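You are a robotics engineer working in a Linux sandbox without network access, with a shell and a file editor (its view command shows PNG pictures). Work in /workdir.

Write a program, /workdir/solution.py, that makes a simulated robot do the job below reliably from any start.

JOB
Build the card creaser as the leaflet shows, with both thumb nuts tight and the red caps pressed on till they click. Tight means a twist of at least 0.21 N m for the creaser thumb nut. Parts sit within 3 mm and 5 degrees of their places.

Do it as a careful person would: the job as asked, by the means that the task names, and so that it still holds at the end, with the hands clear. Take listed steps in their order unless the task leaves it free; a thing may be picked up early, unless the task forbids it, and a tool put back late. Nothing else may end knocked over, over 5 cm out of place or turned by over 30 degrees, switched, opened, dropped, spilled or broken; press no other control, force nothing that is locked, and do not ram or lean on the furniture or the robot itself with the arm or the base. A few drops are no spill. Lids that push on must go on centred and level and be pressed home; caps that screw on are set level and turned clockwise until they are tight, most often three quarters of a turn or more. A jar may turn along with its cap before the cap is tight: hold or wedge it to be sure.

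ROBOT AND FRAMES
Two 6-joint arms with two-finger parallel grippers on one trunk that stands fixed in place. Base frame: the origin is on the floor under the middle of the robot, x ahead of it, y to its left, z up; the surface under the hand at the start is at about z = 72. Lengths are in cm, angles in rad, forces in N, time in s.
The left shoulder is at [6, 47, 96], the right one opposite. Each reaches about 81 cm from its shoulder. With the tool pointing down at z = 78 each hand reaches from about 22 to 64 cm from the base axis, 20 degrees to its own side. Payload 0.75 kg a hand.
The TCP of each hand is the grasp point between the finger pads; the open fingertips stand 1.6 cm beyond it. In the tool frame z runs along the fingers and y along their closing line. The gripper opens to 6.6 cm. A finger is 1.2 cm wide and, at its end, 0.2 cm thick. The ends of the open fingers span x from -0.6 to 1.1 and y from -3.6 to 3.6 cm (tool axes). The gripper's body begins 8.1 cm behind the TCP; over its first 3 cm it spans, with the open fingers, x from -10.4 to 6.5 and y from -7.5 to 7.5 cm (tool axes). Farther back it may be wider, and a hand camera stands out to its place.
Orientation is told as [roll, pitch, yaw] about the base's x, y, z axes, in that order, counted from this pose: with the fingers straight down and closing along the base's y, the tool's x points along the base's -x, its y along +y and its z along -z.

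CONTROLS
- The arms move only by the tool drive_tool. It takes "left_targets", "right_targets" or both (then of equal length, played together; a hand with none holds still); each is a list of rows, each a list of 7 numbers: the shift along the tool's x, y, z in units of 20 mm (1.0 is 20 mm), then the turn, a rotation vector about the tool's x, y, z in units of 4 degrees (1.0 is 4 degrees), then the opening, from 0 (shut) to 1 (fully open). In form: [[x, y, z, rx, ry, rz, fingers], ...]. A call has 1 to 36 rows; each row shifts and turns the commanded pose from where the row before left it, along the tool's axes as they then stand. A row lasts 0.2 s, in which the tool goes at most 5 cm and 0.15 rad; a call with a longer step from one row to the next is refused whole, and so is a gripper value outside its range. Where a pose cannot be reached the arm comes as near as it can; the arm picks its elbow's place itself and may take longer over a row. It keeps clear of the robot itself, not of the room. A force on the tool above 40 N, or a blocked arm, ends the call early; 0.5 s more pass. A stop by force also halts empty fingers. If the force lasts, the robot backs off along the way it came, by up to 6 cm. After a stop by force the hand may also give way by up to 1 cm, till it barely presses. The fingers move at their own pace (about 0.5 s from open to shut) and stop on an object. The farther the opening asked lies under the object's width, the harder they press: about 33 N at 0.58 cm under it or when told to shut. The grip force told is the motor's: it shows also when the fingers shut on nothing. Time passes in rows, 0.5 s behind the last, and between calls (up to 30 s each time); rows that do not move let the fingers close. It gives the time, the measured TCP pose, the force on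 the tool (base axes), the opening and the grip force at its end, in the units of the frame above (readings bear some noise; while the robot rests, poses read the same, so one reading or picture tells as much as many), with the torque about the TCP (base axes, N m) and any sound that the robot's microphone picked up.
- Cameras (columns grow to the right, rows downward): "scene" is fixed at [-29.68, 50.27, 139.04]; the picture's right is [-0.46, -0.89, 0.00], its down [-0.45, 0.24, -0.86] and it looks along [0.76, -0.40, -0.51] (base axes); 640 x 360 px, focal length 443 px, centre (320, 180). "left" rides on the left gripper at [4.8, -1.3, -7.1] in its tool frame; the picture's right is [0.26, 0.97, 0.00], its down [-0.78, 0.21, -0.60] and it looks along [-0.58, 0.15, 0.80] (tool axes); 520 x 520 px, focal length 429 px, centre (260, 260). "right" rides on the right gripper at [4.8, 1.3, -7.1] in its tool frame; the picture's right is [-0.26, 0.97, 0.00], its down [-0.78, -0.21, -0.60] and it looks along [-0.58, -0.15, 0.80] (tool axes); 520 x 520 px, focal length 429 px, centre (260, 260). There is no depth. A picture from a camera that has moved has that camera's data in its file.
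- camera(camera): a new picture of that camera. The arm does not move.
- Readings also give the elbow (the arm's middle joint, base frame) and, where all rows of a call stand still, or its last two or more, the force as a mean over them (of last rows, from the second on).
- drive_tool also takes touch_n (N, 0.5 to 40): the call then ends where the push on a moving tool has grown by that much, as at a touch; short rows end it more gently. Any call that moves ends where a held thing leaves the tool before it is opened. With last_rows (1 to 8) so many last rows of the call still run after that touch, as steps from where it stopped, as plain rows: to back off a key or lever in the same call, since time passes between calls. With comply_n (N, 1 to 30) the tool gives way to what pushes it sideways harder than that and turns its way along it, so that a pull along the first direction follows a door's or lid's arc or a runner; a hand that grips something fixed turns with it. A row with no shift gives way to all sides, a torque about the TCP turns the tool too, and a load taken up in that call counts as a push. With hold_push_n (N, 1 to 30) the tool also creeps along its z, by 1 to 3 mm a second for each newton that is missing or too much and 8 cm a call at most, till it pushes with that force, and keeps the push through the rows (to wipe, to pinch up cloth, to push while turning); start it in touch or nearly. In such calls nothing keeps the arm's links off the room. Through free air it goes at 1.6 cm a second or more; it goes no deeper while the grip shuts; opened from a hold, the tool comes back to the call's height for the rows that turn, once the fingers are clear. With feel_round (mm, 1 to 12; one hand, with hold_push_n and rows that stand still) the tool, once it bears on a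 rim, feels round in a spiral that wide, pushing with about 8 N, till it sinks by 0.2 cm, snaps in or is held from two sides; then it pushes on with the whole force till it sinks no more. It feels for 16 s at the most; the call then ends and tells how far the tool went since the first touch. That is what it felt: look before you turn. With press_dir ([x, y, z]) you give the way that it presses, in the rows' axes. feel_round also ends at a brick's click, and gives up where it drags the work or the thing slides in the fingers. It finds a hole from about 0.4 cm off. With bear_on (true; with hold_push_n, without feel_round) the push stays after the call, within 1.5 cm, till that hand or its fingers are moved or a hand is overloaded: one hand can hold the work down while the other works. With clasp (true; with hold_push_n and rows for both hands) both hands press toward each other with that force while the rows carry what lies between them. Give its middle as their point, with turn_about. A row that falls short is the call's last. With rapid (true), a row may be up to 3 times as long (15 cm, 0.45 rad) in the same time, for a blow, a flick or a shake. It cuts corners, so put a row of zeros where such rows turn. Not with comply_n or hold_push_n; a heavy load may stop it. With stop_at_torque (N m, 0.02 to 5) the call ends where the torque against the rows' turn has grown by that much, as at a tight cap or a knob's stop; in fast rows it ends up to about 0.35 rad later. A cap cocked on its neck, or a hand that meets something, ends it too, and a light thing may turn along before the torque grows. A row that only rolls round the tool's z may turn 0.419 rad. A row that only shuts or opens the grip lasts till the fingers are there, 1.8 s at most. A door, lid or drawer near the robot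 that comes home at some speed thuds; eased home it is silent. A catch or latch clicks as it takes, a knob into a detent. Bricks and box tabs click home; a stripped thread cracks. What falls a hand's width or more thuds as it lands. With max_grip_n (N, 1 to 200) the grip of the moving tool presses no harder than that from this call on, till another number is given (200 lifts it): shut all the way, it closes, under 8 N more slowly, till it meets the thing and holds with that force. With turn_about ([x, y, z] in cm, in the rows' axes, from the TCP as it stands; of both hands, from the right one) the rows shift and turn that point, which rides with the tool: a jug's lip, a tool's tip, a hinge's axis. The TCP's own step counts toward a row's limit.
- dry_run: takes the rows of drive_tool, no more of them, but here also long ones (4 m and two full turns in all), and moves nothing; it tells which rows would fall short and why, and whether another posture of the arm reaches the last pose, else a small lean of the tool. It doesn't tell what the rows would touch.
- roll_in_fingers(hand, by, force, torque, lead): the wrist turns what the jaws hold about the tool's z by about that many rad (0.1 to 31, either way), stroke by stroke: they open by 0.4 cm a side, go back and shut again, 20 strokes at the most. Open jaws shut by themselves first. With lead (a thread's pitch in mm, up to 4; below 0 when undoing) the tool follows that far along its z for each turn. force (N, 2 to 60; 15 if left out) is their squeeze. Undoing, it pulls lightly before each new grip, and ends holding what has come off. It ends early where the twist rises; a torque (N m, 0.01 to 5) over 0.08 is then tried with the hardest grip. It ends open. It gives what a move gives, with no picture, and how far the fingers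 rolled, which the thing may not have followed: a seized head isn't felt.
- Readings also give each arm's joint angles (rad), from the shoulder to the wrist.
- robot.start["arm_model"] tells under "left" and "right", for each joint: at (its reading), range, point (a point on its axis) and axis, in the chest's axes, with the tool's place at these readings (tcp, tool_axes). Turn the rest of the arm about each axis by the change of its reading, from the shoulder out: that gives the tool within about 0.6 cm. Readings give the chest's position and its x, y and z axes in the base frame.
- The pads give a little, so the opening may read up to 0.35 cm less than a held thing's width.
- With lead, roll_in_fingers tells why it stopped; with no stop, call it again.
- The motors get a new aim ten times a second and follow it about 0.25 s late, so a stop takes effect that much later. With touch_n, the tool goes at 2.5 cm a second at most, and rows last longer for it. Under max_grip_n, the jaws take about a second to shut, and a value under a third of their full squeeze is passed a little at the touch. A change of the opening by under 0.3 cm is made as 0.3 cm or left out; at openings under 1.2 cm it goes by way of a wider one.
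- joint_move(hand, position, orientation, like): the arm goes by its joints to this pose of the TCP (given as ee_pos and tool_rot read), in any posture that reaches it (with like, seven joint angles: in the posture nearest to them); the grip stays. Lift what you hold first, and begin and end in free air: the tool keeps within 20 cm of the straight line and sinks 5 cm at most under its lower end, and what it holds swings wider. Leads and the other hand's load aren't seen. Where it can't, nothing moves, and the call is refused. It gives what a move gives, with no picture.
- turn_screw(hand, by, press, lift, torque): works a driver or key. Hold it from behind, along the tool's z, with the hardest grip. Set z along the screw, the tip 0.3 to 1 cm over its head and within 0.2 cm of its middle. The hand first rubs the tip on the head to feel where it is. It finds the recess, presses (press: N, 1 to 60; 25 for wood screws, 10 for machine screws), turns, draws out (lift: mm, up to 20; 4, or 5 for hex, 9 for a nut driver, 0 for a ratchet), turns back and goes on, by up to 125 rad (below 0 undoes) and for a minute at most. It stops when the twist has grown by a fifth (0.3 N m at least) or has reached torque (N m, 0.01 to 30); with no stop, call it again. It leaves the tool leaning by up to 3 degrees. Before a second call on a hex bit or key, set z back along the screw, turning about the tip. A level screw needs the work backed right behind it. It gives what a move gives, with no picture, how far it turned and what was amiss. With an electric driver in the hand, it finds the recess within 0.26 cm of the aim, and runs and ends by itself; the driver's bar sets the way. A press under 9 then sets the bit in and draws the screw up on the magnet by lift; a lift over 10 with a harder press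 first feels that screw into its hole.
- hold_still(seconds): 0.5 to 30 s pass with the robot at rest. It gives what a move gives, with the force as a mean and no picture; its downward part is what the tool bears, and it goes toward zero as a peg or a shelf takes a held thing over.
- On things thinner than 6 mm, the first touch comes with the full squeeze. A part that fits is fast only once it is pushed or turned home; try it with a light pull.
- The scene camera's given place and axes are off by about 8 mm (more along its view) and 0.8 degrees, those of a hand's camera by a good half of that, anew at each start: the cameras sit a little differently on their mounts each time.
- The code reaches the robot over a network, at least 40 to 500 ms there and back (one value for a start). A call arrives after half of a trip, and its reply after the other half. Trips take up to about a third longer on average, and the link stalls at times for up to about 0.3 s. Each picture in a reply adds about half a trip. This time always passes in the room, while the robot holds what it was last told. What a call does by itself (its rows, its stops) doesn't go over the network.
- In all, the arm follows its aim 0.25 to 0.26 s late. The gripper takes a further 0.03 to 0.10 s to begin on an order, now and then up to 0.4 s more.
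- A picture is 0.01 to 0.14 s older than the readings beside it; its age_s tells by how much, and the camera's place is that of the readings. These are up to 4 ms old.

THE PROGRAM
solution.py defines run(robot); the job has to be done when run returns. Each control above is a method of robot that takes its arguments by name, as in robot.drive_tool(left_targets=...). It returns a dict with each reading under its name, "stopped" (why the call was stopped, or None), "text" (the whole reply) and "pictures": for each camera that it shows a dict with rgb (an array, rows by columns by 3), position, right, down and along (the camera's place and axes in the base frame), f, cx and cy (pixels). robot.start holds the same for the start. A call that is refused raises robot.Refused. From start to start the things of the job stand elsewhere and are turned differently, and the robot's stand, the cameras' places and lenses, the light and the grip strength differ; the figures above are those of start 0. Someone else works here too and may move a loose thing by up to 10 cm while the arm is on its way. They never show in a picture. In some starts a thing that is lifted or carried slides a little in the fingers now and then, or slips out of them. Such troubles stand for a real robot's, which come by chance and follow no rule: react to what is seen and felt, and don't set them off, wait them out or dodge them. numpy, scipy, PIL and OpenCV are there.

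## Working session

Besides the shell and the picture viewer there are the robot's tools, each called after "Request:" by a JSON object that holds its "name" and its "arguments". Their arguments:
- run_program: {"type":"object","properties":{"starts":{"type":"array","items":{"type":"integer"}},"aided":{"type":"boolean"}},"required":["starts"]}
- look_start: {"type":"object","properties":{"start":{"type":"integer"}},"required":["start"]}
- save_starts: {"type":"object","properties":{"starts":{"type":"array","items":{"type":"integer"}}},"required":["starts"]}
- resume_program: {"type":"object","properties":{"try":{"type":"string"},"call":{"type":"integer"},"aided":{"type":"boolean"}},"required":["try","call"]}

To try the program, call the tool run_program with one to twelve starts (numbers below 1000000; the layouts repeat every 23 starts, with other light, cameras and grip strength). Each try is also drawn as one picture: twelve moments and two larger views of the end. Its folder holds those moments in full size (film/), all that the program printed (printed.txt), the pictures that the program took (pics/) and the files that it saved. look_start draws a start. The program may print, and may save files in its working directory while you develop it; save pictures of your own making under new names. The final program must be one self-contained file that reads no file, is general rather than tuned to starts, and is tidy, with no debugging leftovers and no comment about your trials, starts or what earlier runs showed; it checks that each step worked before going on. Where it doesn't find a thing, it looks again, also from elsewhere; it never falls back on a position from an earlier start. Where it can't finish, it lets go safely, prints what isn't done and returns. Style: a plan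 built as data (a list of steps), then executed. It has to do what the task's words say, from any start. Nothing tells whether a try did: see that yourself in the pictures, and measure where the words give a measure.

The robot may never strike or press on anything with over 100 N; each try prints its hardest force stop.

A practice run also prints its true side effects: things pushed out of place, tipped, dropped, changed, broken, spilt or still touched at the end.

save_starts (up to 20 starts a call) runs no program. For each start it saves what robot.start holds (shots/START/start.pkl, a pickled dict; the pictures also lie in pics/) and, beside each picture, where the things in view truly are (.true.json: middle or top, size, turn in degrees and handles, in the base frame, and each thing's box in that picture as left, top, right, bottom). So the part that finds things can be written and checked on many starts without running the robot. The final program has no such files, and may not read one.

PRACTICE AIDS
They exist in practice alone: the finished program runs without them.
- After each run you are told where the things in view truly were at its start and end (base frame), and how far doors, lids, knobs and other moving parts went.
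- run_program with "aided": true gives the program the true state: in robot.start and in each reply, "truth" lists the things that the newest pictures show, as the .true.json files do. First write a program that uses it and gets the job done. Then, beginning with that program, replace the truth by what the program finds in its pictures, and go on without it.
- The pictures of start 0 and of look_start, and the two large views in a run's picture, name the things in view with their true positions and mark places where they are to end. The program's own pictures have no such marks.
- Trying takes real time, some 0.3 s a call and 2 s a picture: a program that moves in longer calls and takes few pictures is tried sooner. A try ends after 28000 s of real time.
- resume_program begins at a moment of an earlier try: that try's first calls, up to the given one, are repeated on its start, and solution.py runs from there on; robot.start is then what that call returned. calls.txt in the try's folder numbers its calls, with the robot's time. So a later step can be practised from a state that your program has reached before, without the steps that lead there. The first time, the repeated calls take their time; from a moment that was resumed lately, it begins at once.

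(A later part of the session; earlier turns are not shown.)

View /workdir/v/b.png

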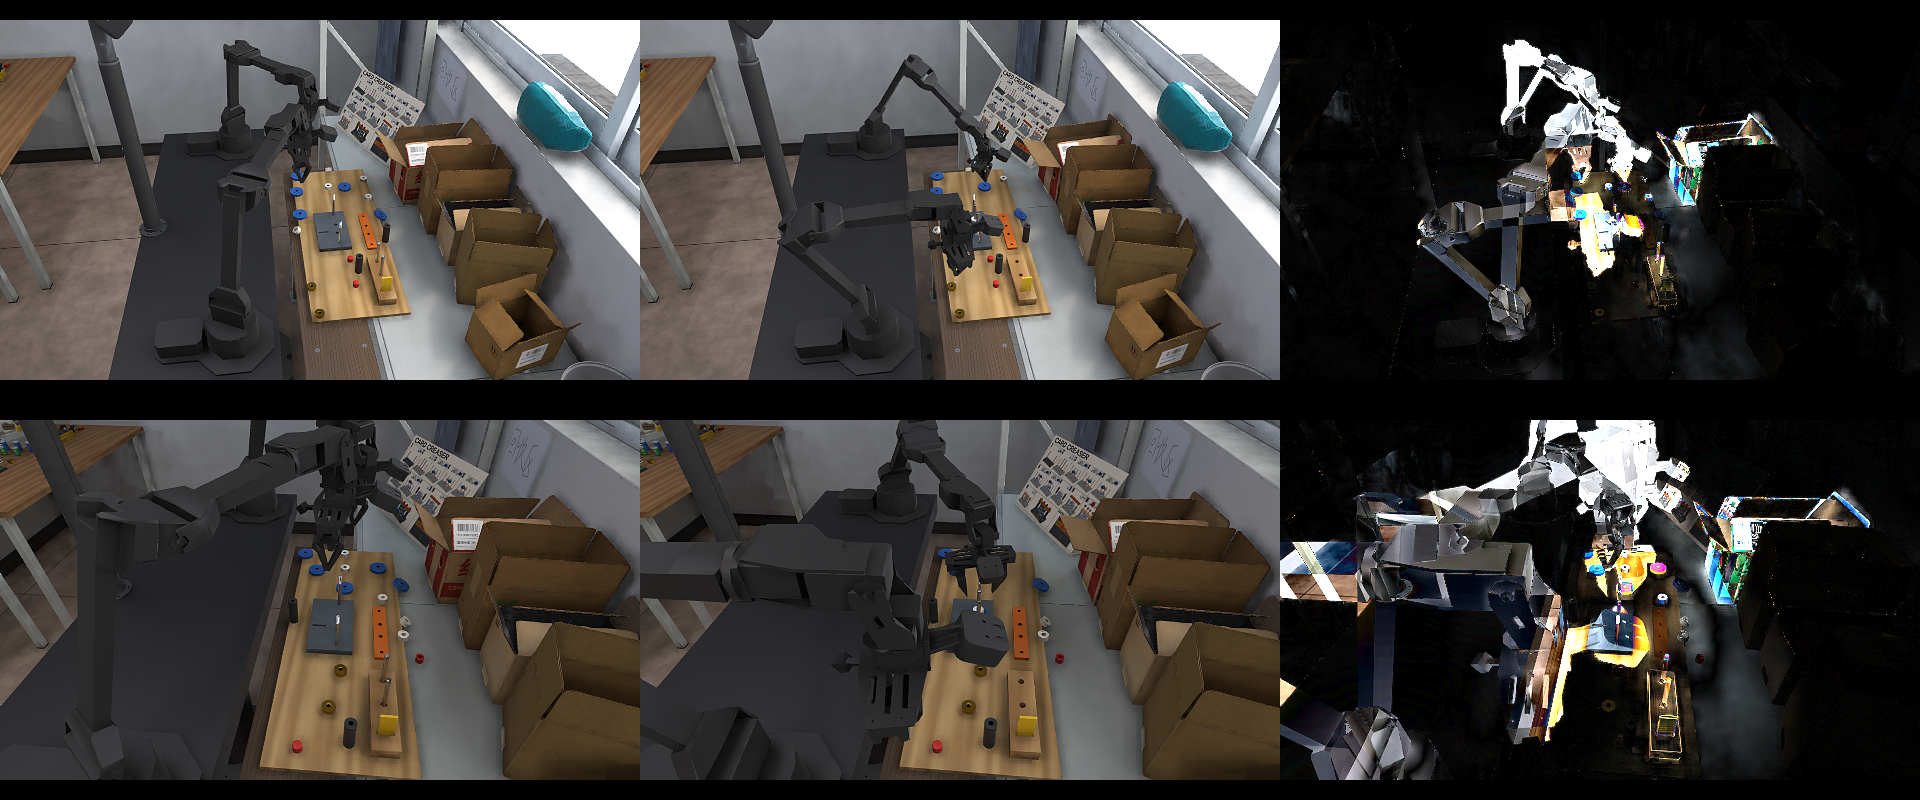

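View /workdir/v/a.png

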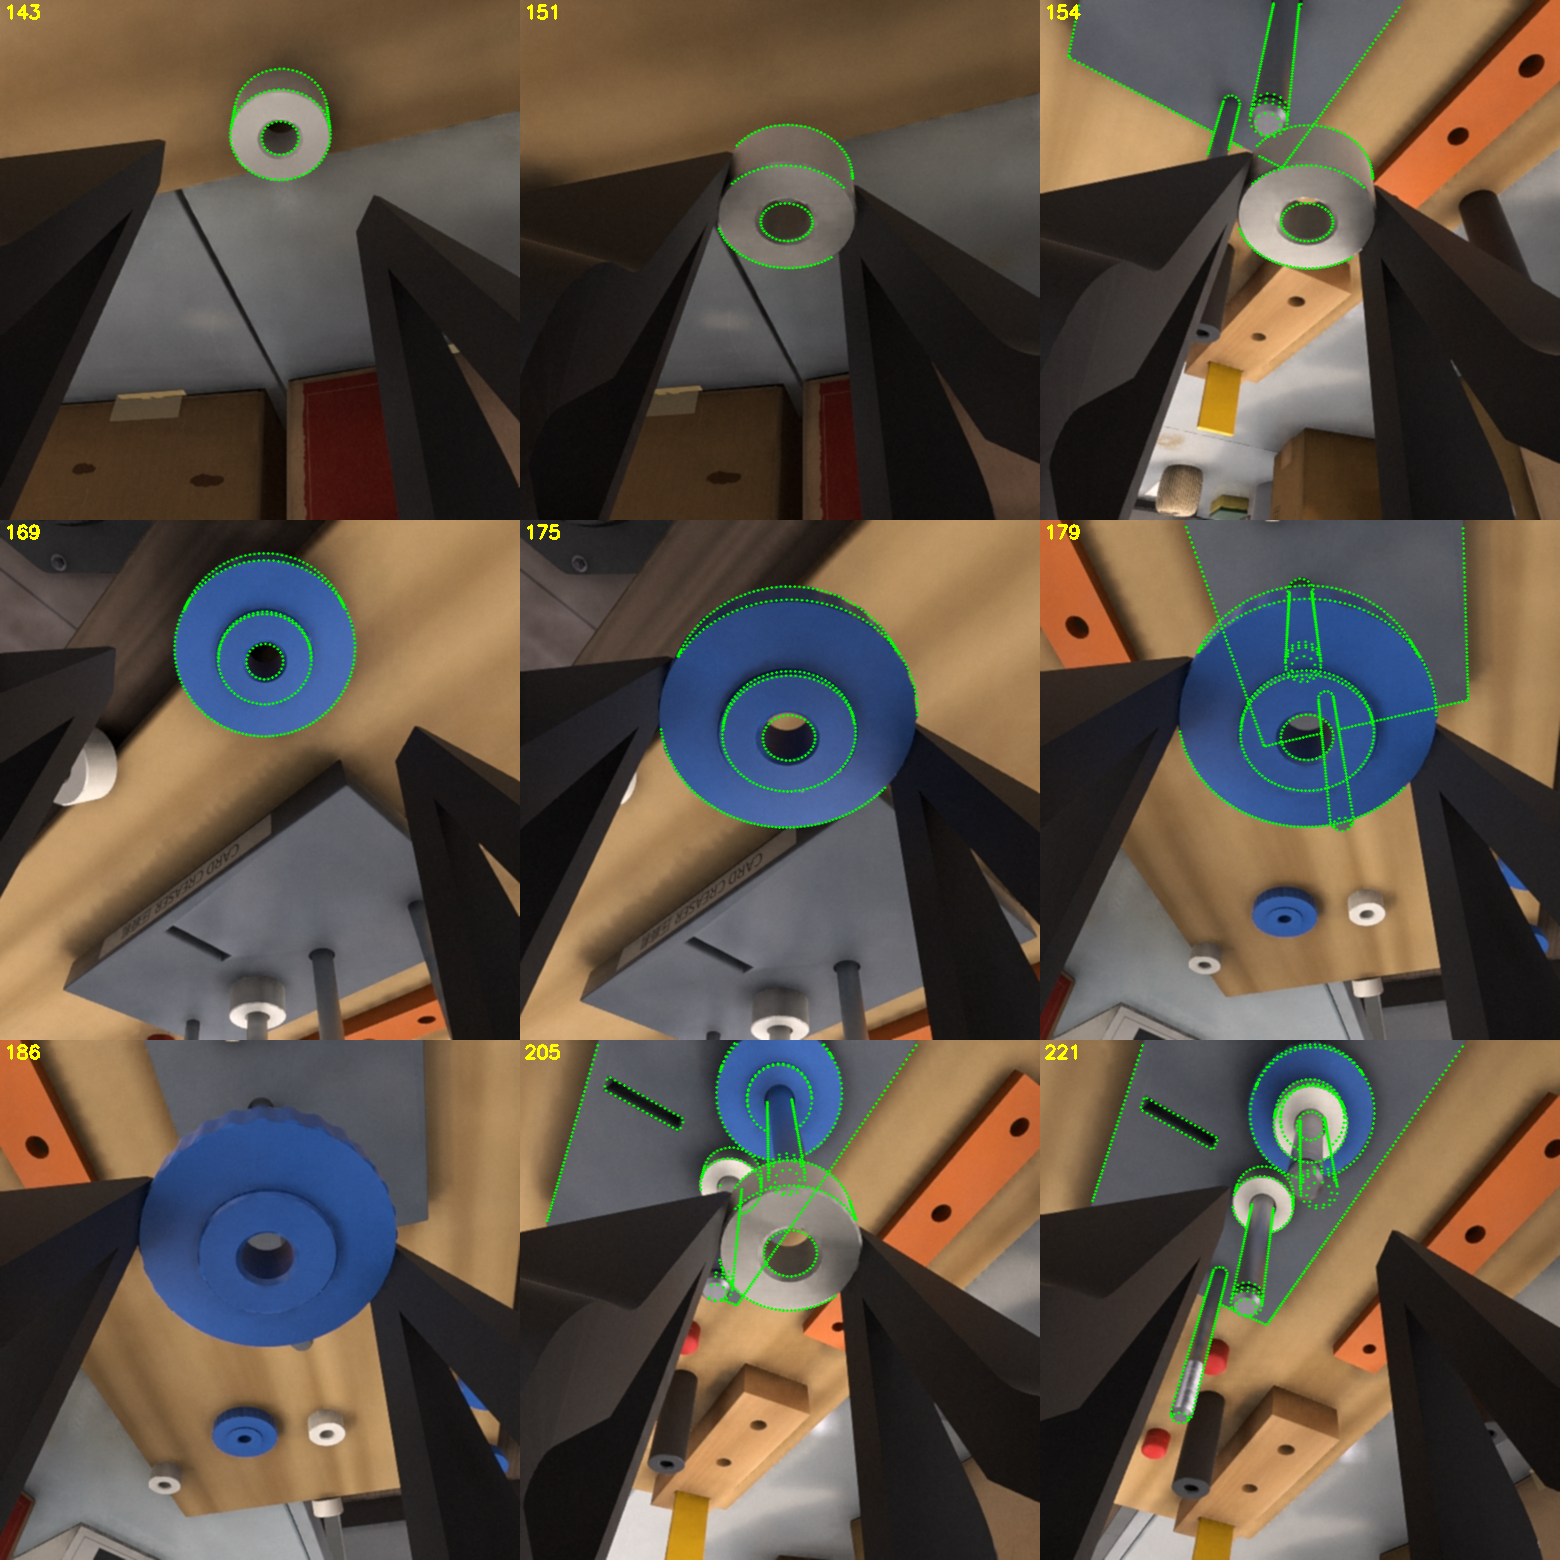

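```bash
cd /workdir && ls && wc -l src/*.py dev/*.py
```

```text
build.py
dev
dv.py
exp_lib.py
fit0.py
found.pkl
kin.py
lib.py
mont.py
pics
plot.py
runs
shots
shp.py
solution.py
src
start0
sv.py
t1.py
t10.py
t11.py
t12.py
t13.py
t14.py
t15.py
t16.py
t17.py
t18.py
t19.py
t2.py
t20.py
t21.py
t22.py
t23.py
t24.py
t25.py
t26.py
t27.py
t28.py
t29.py
t3.py
t30.py
t31.py
t32.py
t33.py
t34.py
t35.py
t36.py
t4.py
t5.py
t6.py
t7.py
t7b.py
t8.py
tr.sh
truth.pkl
tv.py
v
  100 src/a_geom.py
  121 src/b_shapes.py
   79 src/c_parts.py
   65 src/d_links.py
   90 src/d_room.py
  131 src/e_arm.py
  146 src/f_view.py
   99 src/g_calibrate.py
  168 src/h_find.py
  116 src/i_plan.py
  120 src/m_bench.py
   71 src/n_handle.py
   99 src/p_build.py
   15 dev/ctl.py
   46 dev/hooks.py
   10 dev/survey.py
   26 dev/x1.py
   39 dev/x2.py
   27 dev/x3.py
   21 dev/x4.py
   17 dev/x5.py
 1606 total
```

```bash
cd /workdir && cat src/a_geom.py src/b_shapes.py src/c_parts.py
```

```text
"""Builds the card creaser: finds each part with the hand cameras, grips it, and fits it as the leaflet shows.

Lengths are in cm and angles in rad. Poses are 4x4 matrices in the robot's base frame.
"""
import functools
import itertools
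from dataclasses import dataclass, field

import cv2
import numpy as np
from scipy.linalg import block_diag
from scipy.spatial.transform import Rotation

X, Y, Z = np.eye(3)
HANDS = ("left", "right")
TABLE_Z, BOARD_Z, PLATE_Z = 72.0, 73.2, 75.0


class Setback(Exception):
    """An attempt went wrong; the step can be tried again."""


# ---------------------------------------------------------------- geometry

def unit(v):
    v = np.asarray(v, float)
    return v / np.maximum(np.linalg.norm(v, axis=-1, keepdims=True), 1e-12)


def norm(v):
    return float(np.linalg.norm(v))


def angle(a, b):
    return float(np.arccos(np.clip(unit(a) @ unit(b), -1, 1)))


def turn(rotvec):
    rotvec = np.asarray(rotvec, float)
    return cv2.Rodrigues(rotvec)[0] if rotvec.ndim == 1 else Rotation.from_rotvec(rotvec).as_matrix()


def rotvec(matrix):
    return Rotation.from_matrix(matrix).as_rotvec()


def turn_onto(a, b):
    """The smallest rotation that takes direction a to direction b."""
    axis = np.cross(a, b)
    if norm(axis) < 1e-9:
        axis = np.cross(a, X if abs(a[0]) < 0.9 else Y)
    return turn(unit(axis) * angle(a, b))


def pose(position=(0, 0, 0), rotation=None):
    rotation = np.eye(3) if rotation is None else rotation
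    out = np.zeros(np.broadcast_shapes(np.shape(position)[:-1], rotation.shape[:-2]) + (4, 4))
    out[..., :3, :3], out[..., :3, 3], out[..., 3, 3] = rotation, position, 1
    return out


def inverse(frame):
    back = np.swapaxes(frame[..., :3, :3], -1, -2)
    return pose(-(back @ frame[..., :3, 3:])[..., 0], back)


def apply(frame, points):
    return points @ frame[:3, :3].T + frame[:3, 3]


def shifted(frame, shift):
    out = np.array(frame)
    out[..., :3, 3] += shift
    return out


def nudged(frame, change):
    """The frame shifted by change[:3] and turned about its own origin by change[3:]."""
    return pose(frame[:3, 3] + change[:3], turn(change[3:6]) @ frame[:3, :3])


def difference(frame, origin):
    return np.r_[frame[:3, 3] - origin[:3, 3], rotvec(frame[:3, :3] @ origin[:3, :3].T)]


def spun(frame, by):
    """The frame turned about its own z axis."""
    return frame @ pose(rotation=turn(np.multiply.outer(by, Z)))


def solve_robustly(residuals, start, weights, scales, rounds=3):
    """Gauss-Newton in which residuals far beyond their scale lose their say."""
    x = np.array(start, float)
    for _ in range(rounds):
        r = residuals(x)
        jacobian = np.stack([(residuals(x + 1e-5 * e) - r) / 1e-5 for e in np.eye(len(x))], 1)
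        w = weights / (1 + (r / scales) ** 2) ** 2
        x -= np.linalg.solve(jacobian.T @ (jacobian * w[:, None]) + 1e-6 * np.eye(len(x)), jacobian.T @ (w * r))
    return x


# ---------------------------------------------------------------- shapes

def segment(a, b, spacing):
    a, b = np.asarray(a, float), np.asarray(b, float)
    count = max(1, int(norm(b - a) / spacing))
    return a + ((np.arange(count) + 0.5) / count)[:, None] * (b - a), np.tile(unit(b - a), (count, 1))


def circle(centre, radius, spacing):
    a = np.linspace(0, 2 * np.pi, max(8, int(2 * np.pi * radius / spacing)), endpoint=False)
    out = np.c_[np.cos(a), np.sin(a), 0 * a]
    return centre + radius * out, np.cross(Z, out)


@dataclass
class Shape:
    """A rigid thing as it stands in the finished creaser.

    turned: (x, y, profile) of each round body; a profile lists (radius, z, is the rim sharp) from foot to top
    blocks: (low corner, high corner) of each box
    holes: (x, y, z, radius) of each hole's mouth
    lines: further straight edges
    """
    turned: list = field(default_factory=list)
    blocks: list = field(default_factory=list)
    holes: list = field(default_factory=list)
    lines: list = field(default_factory=list)

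    def __post_init__(self):
        self.drums = [(x, y, min(a[0], b[0]), a[1], b[1]) for x, y, profile in self.turned
                      for a, b in zip(profile, profile[1:]) if b[1] > a[1]]
        bodies = [np.vstack([circle(np.array([x, y, z]), r, r / 4)[0] for r, z, _ in profile])
                  for x, y, profile in self.turned]
        bodies += [np.array(list(itertools.product(*zip(low, high)))) for low, high in self.blocks]
        self.bodies, self.corners = bodies, np.vstack(bodies)
        self.half = np.abs(self.corners).max(0)

    def joined(self, other, place):
        """This shape with another one standing upright at a place on it."""
        x, y, z = place[:3, 3]
        blocks = [np.sort(apply(place, np.array(block)), 0) for block in other.blocks]
        turned = [(x, y, [(r, z + height, is_sharp) for r, height, is_sharp in profile]) for _, _, profile in other.turned]
        return Shape(self.turned + turned, self.blocks + blocks, self.holes, self.lines)

    def edges(self, eye, spacing):
        """Points and tangents of the edges that show from an eye (own frame), and which of them rim a hole."""
        found = [segment(a, b, spacing) for a, b in self.lines]
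        for low, high in self.blocks:
            corners = np.array(list(itertools.product(*zip(low, high))))
            found += [segment(corners[i], corners[i | bit], spacing) for i in range(8) for bit in (1, 2, 4)
                      if not i & bit]
        for x, y, profile in self.turned:
            found += self.round_edges(np.array([x, y, 0.0]), profile, eye, spacing)
        plain = sum(len(points) for points, _ in found)
        found += [circle(np.array([x, y, z]), r, spacing) for x, y, z, r in self.holes]
        points, tangents = np.vstack([e[0] for e in found]), np.vstack([e[1] for e in found])
        seen = ~self.hides(points, eye)
        return points[seen], tangents[seen], (np.arange(len(points)) >= plain)[seen]

    @staticmethod
    def round_edges(foot, profile, eye, spacing):
        outline = np.array([(0, profile[0][1])] + [p[:2] for p in profile] + [(0, profile[-1][1])])
        normals = unit(np.diff(outline, axis=0)[:, ::-1] * [1, -1])
        sight, found = eye - foot, []
        for k, (r, z, sharp) in enumerate(profile):
            points, tangents = circle(foot + z * Z, r, spacing)
            if not sharp:
                out = (points - foot)[:, :2] / r
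                facing = [n[0] * (out @ sight[:2] - r) + n[1] * (sight[2] - z) > 0 for n in normals[k:k + 2]]
                points, tangents = points[facing[0] != facing[1]], tangents[facing[0] != facing[1]]
            found.append((points, tangents))
        for (r0, z0), (r1, z1), n in zip(outline[1:], outline[2:], normals[1:]):
            cosine = (r0 - n[1] / n[0] * (sight[2] - z0)) / max(norm(sight[:2]), 1e-9) if n[0] > 0.1 else 2
            for side in (1, -1) if abs(cosine) < 1 else ():
                a = np.arctan2(sight[1], sight[0]) + side * np.arccos(cosine)
                out = np.array([np.cos(a), np.sin(a), 0])
                found.append(segment(foot + r0 * out + z0 * Z, foot + r1 * out + z1 * Z, spacing))
        return found

    def may_hide(self, points, eye):
        """A quick test: does the shape come near the lines of sight to the points at all?"""
        middle = points.mean(0)
        nearest = middle + np.clip(-middle @ (eye - middle) / norm(eye - middle) ** 2, 0, 1) * (eye - middle)
        return norm(nearest) < norm(self.half) + np.linalg.norm(points - middle, axis=1).max()

    def hides(self, points, eye, skin=0.02):
        """Which of the points lie behind the shape as seen from the eye (own frame)."""
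        way = eye - points
        way = np.where(np.abs(way) < 1e-9, 1e-9, way)
        hidden = np.zeros(len(points), bool)
        for low, high in self.blocks:
            a, b = (np.add(low, skin) - points) / way, (np.subtract(high, skin) - points) / way
            hidden |= np.maximum(np.minimum(a, b).max(1), 0) < np.minimum(np.maximum(a, b).min(1), 1)
        flat = (way[:, :2] ** 2).sum(1)
        for x, y, r, z0, z1 in self.drums:
            off = points[:, :2] - (x, y)
            middle = -(off * way[:, :2]).sum(1) / flat
            half = np.sqrt(np.maximum(middle ** 2 - ((off ** 2).sum(1) - (r - skin) ** 2) / flat, 0))
            a, b = (z0 + skin - points[:, 2]) / way[:, 2], (z1 - skin - points[:, 2]) / way[:, 2]
            hidden |= (np.maximum(np.maximum(middle - half, np.minimum(a, b)), 0)
                       < np.minimum(np.minimum(middle + half, np.maximum(a, b)), 1))
        return hidden

    def distance(self, points):
        """Distance of points (own frame) from the solid; below zero inside it."""
        gaps = [np.abs(points - np.add(low, high) / 2) - np.subtract(high, low) / 2 for low, high in self.blocks]
        for x, y, profile in self.turned:
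            z0, z1 = profile[0][1], profile[-1][1]
            gaps.append(np.stack([np.hypot(points[..., 0] - x, points[..., 1] - y) - max(p[0] for p in profile),
                                  np.abs(points[..., 2] - (z0 + z1) / 2) - (z1 - z0) / 2], -1))
        return np.min([np.linalg.norm(np.maximum(g, 0), axis=-1) + np.minimum(g.max(-1), 0) for g in gaps], 0)


def round_shape(profile, bore=0.0, ends=(0, -1)):
    return Shape(turned=[(0, 0, profile)], holes=[(0, 0, profile[end][1], bore) for end in ends if bore])


def block_shape(half, holes=()):
    return Shape(blocks=[(np.negative(half), np.array(half))],
                 holes=[(x, 0, side * half[2], r) for x, r in holes for side in (1, -1)])


# ---------------------------------------------------------------- the things of the job

AXLE_Y, POST_Y, POST_TOP = 2.2, 7.5, 9.85
SLOT = np.array([-4.78, -1.205])


def outline(low, high):
    corners = [(low[0], low[1], 0), (low[0], high[1], 0), (high[0], high[1], 0), (high[0], low[1], 0)]
    return list(zip(corners, corners[1:] + corners[:1]))


BASE = Shape(blocks=[((-7.18, -9.48, -1.55), (3.96, 9.48, 0))],
             turned=[(0, y, [(0.39, 0, False), (0.39, POST_TOP - 0.2, False), (0.295, POST_TOP, True)])
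                     for y in (POST_Y, -POST_Y)],
             holes=[(0, y, 0, 0.58) for y in (AXLE_Y, -AXLE_Y)],
             lines=outline(SLOT - (1.715, 0.296), SLOT + (1.715, 0.296)))
BOARD = Shape(blocks=[((-13.2, -38.0, TABLE_Z - PLATE_Z), (16.8, 38.0, BOARD_Z - PLATE_Z))])


@dataclass(eq=False)
class Kind:
    """A sort of part.

    tones: its colours, each as a middle and a spread in the logs of brightness, red/green and green/blue,
    all counted from the colour of the base
    holds: the points (x, z) at which it may be gripped, the best first; the fingers close along its y
    rights_itself: the lean from which it settles upright when it is let go
    """
    name: str
    count: int
    shape: Shape
    tones: list
    holds: tuple = ((0, 0), (0, 0.3))
    rights_itself: float = 0.0
    reversible: bool = True

    @property
    def width(self):
        return 2 * self.shape.half[1]

    @property
    def height(self):
        return 2 * self.shape.half[2]

    @property
    def spins(self):
        """The turns about its axis that leave it looking the same."""
        return np.radians(np.arange(0, 360, 15 if self.shape.turned else 180))


def sharp(*profile):
    return [(r, z, True) for r, z in profile]


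AXLE = Kind("axle", 2, round_shape(sharp((0.5, -5.25), (0.5, 4.56), (0.5, 4.84), (0.5, 5.05), (0.33, 5.25))),
            [], holds=((0, 0), (0, 2)), reversible=False)
WHEEL = Kind("wheel", 5, round_shape(sharp((1.32, -0.7), (1.32, -0.49), (2.57, -0.49), (2.57, 0.49), (1.32, 0.49),
                                           (1.32, 0.7)), 0.52),
             [((-0.1, -0.42, -0.45), (0.6, 0.17, 0.15))], rights_itself=0.55)
RING = Kind("ring", 5, round_shape(sharp((1.4, -0.66), (1.4, 0.66)), 0.52),
            [((0.72, 0.1, 0.12), (0.35, 0.06, 0.06))], rights_itself=0.7)
SLEEVE = Kind("sleeve", 2, round_shape(sharp((1.19, -3.52), (1.19, 3.52)), 0.43),
              [((-0.8, 0.05, 0.04), (0.45, 0.06, 0.07)), ((-1.15, 0.22, 0.26), (0.3, 0.09, 0.1))], holds=((0, 1.2), (0, 2.4)))
BRIDGE = Kind("bridge", 1, block_shape((9.2, 1.7, 0.49), [(-POST_Y, 0.42), (-AXLE_Y, 0.52), (AXLE_Y, 0.52), (POST_Y, 0.42)]),
              [((-0.05, 0.7, 0.78), (0.5, 0.13, 0.25))], holds=((0, 0.25), (2, 0.25), (-2, 0.25), (4, 0.25), (-4, 0.25)))
CAP = Kind("cap", 2, round_shape([(0.97, -0.85, True), (0.97, 0.6, False), (0.9, 0.78, False), (0.72, 0.85, False)], 0.5, (0,)),
           [((-0.2, 1.25, 0.12), (0.5, 0.3, 0.16))], rights_itself=0.36, reversible=False)
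NUT = Kind("nut", 2, round_shape(sharp((0.8, -0.8), (0.8, -0.3), (1.46, -0.3), (1.46, 0.8)), 0.46),
           [((-0.2, 0.36, 1.1), (0.7, 0.13, 0.3))], holds=((0, 0.2), (0, 0.45)), rights_itself=0.36, reversible=False)
GUIDE = Kind("guide", 1, block_shape((1.6, 0.25, 4.0)), [((0.1, 0.22, 1.2), (0.6, 0.1, 0.3))], holds=((0, 1), (0, 2.5)))
LOOSE_KINDS = (WHEEL, RING, BRIDGE, CAP, NUT, SLEEVE)

RACK_TOP = 76.0
GUIDE_IN_RACK, AXLES_IN_RACK = np.array([0, -6.5, 1.8]), np.array([(0, 6.0, 3.05), (0, 0, 3.05)])
RACK = Shape(blocks=[((-2.77, -9.9, BOARD_Z - RACK_TOP), (2.77, 8.95, 0))])
FULL_RACK = Shape(blocks=RACK.blocks + [(GUIDE_IN_RACK - GUIDE.shape.half, GUIDE_IN_RACK + GUIDE.shape.half)],
                  turned=[(x, y, [(0.5, 0, False), (0.5, z + 5.05, True)]) for x, y, z in AXLES_IN_RACK])
```

```bash
cd /workdir && cat src/d_links.py src/d_room.py
```

```text
# ---------------------------------------------------------------- the arm's geometry

TOOL_IN_WRIST = np.array([-Z, Y, X]).T
JOINT_AXES, MOTORS = (2, 1, 1, 0, 1, 0), [0, 1, 3, 4, 5, 6]


def about(axis, by):
    """Rotations about one of the three coordinate axes."""
    i, j = (axis + 1) % 3, (axis + 2) % 3
    out = np.zeros(np.shape(by) + (3, 3))
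    out[..., axis, axis], out[..., i, i], out[..., j, j] = 1, np.cos(by), np.cos(by)
    out[..., j, i], out[..., i, j] = np.sin(by), -np.sin(by)
    return out


class Links:
    """One arm's kinematics. Its joints are counted from the arm stretched out level along x, elbow up."""
    LOW = np.array([-2.0, -2.4, 0.45, -1.9, 0.25, -2.95])
    HIGH = np.array([2.0, -0.2, 2.5, 1.9, 2.1, 2.95])

    def __init__(self, model, chest):
        shoulder, elbow, wrist = np.array(model["point"])[[1, 3, 5]]
        self.shoulder = shoulder + chest
        self.lengths = norm(elbow - shoulder), norm(wrist - elbow), norm(model["tcp"] - wrist)
        tool = pose(np.add(model["tcp"], chest), Rotation.from_matrix(np.transpose(model["tool_axes"])).as_matrix())
        joints = self.joints(tool)
        self.signs = np.sign((self.jacobian(joints)[3:].T * np.array(model["axis"])[MOTORS]).sum(1))
        self.zeros = joints - self.signs * np.array(model["at"])[MOTORS]

    def from_readings(self, angles, position):
        """The joints that the motors' angles tell, refined by the tool's more finely read position."""
        joints = self.zeros + self.signs * np.array(angles)[MOTORS]
        return joints + np.linalg.pinv(self.jacobian(joints)[:3]) @ (position - self.tool(joints)[:3, 3])

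    def jacobian(self, joints):
        here, *moved = self.tool(joints + 1e-5 * np.eye(7, 6, -1))
        return np.array([difference(frame, here) for frame in moved]).T / 1e-5

    def tool(self, joints):
        rotation, place = np.eye(3), self.shoulder
        for k, length in enumerate((0, self.lengths[0], self.lengths[1], 0, 0, self.lengths[2])):
            rotation = rotation @ about(JOINT_AXES[k], joints[..., k])
            place = place + length * rotation[..., 0]
        return pose(place, rotation @ TOOL_IN_WRIST)

    def joints(self, tool, least_bend=0.0):
        """The joints for tool poses; a pose beyond reach is drawn in till the elbow has the least bend."""
        upper, fore, hand = self.lengths
        link = tool[..., :3, :3] @ TOOL_IN_WRIST.T
        x, y, z = np.moveaxis(tool[..., :3, 3] - hand * link[..., 0] - self.shoulder, -1, 0)
        bend = np.arccos(np.clip((x * x + y * y + z * z - upper ** 2 - fore ** 2) / (2 * upper * fore), -1, 1))
        bend = np.maximum(bend, least_bend)
        pitch = -np.arctan2(z, np.hypot(x, y)) - np.arctan2(fore * np.sin(bend), upper + fore * np.cos(bend))
        swing = np.arctan2(y, x)
        m = about(1, -pitch - bend) @ about(2, -swing) @ link
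        return np.stack([swing, pitch, bend, np.arctan2(m[..., 1, 0], -m[..., 2, 0]),
                         np.arccos(np.clip(m[..., 0, 0], -1, 1)), np.arctan2(m[..., 0, 1], m[..., 0, 2])], -1)

    def strain(self, joints):
        """How awkward postures are: near 0 when easy, infinite beyond the joints' range."""
        room = np.minimum(joints - self.LOW, self.HIGH - joints)
        cost = (np.maximum(0.3 - room, 0) ** 2).sum(-1) / 0.09 + 0.2 * joints[..., 3] ** 2 + 0.03 * joints[..., 5] ** 2
        return np.where((room > 0).all(-1), cost, np.inf)


# ---------------------------------------------------------------- the gripper and the room it needs

OPEN_GAP = 6.6
FINGERS_DOWN = np.diag([-1.0, 1.0, -1.0])
FINGER_SECTIONS = ((1.6, 0.337, 0.5, -0.007, 0.164), (-4.0, -0.14, 2.06, 0.56, 2.68), (-5.6, 0, 2.8, 0.7, 3.4),
                   (-7.8, 0, 2.6, 0.7, 3.6))
GRIPPER_BLOCKS = (((-2.6, -7.5, -10.2), (2.6, 7.5, -7.8)), ((-10.4, -2.3, -13.5), (-5.0, 2.3, -9.3)),
                  ((2.6, -2.2, -9.5), (6.4, 2.2, -7.1)), ((-5.0, -2.5, -20.0), (3.0, 2.5, -10.2)))


@dataclass(eq=False)
class Thing:
    shape: Shape
    pose: np.ndarray


def finger_section(gap, side, z, middle, half, inner, outer):
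    return [(middle + way * half, side * (gap / 2 + y), z) for way in (-1, 1) for y in (inner, outer)]


def finger_corners(gap, side):
    """The corners of a finger's tapered end in the tool frame: four at its tip, then four further back."""
    return np.array([corner for section in FINGER_SECTIONS[:2] for corner in finger_section(gap, side, *section)])


def face_points(low, high, spacing):
    grid = np.array(list(itertools.product(*(np.linspace(a, b, int((b - a) / spacing) + 2) for a, b in zip(low, high)))))
    return grid[(np.isclose(grid, low) | np.isclose(grid, high)).any(1)]


@functools.cache
def gripper_balls(gap):
    """Balls (x, y, z, radius) that cover the gripper's surface, in the tool frame."""
    balls, sections = [], np.array(FINGER_SECTIONS[::-1])
    for z, side in itertools.product((1.6, 1.2, 0.7, 0.1, -0.6, -1.4, -2.2, -3.1, -4, -4.8, -5.6, -6.6), (1, -1)):
        corners = np.array(finger_section(gap, side, *(np.interp(z, sections[:, 0], c) for c in sections.T)))
        rim = np.unique(face_points(corners.min(0), corners.max(0), 0.9), axis=0)
        balls.append(np.c_[rim, np.full(len(rim), 0.05 * (1.6 - z))])
    for low, high in GRIPPER_BLOCKS:
        faces = face_points(low, high, 1.3 if high[2] > -8 else 2.2)
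        balls.append(np.c_[faces, np.full(len(faces), 0.6 if high[2] > -8 else 1.0)])
    return np.vstack(balls)


def part_balls(kind, in_hand):
    """Points on the outside of a held part, as balls in the tool frame."""
    points = face_points(-kind.shape.half, kind.shape.half, 0.8)
    if kind.shape.turned:
        points[:, :2] *= np.minimum(kind.width / 2 / np.maximum(np.linalg.norm(points[:, :2], axis=1, keepdims=True), 1e-6), 1)
    return np.c_[apply(in_hand, points), np.zeros(len(points))]


def clearance(tools, balls, things, most=3.0):
    """For each tool pose, how far the balls stay from the table and the things; no more than most is told."""
    points = balls[:, :3] @ np.swapaxes(tools[:, :3, :3], 1, 2) + tools[:, None, :3, 3]
    room = np.minimum(points[..., 2] - TABLE_Z - balls[:, 3], most)
    radii, lowest, highest = np.broadcast_to(balls[:, 3], room.shape), points.min(1), points.max(1)
    for thing in things:
        corners = apply(thing.pose, thing.shape.corners)
        low, high = corners.min(0) - most, corners.max(0) + most
        rows = np.flatnonzero(((highest > low) & (lowest < high)).all(1))
        row, ball = np.nonzero(((points[rows] > low) & (points[rows] < high)).all(-1))
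        near = rows[row], ball
        room[near] = np.minimum(room[near], thing.shape.distance(apply(inverse(thing.pose), points[near])) - radii[near])
    return room.min(1)


def facing(heading, tilt):
    """Tool rotations with the fingers tilted from straight down toward a heading, and closing level across it."""
    return about(2, heading) @ about(1, np.negative(tilt)) @ FINGERS_DOWN


def free_path(links, start, goal, balls, things):
    """The lowest smooth arc between two postures that stays clear, or None."""
    ends = links.tool(np.array([start, goal]))
    count = int(np.clip(2 * norm(difference(*ends) * (1, 1, 1, 8, 8, 8)), 20, 90))
    t, end_room = np.linspace(0, 1, count)[:, None], clearance(ends, balls, things)
    blend = np.hstack([(1 - t) ** 3, 3 * t * (1 - t) ** 2, 3 * t * t * (1 - t), t ** 3])
    detours = [[0 * Z] + [by * way for by in (5, 11, 18, 27) for way in (Z, -end[:3, 2])] for end in ends]
    for lifts in sorted(itertools.product(*detours), key=lambda lifts: norm(lifts[0]) + norm(lifts[1])):
        vias = links.joints(shifted(ends, np.array(lifts)), least_bend=links.LOW[2])
        path = blend @ np.array([start, *np.clip(vias, links.LOW, links.HIGH), goal])
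        tools = links.tool(path)
        way = np.r_[0, np.cumsum(np.linalg.norm(np.diff(tools[:, :3, 3], axis=0), axis=1))]
        wanted = np.minimum(np.minimum(end_room[0] + 0.2 * way, end_room[1] + 0.2 * (way[-1] - way)) - 0.3, 2.2)
        if (clearance(tools, balls, things) > wanted).all():
            return path
    return None
```

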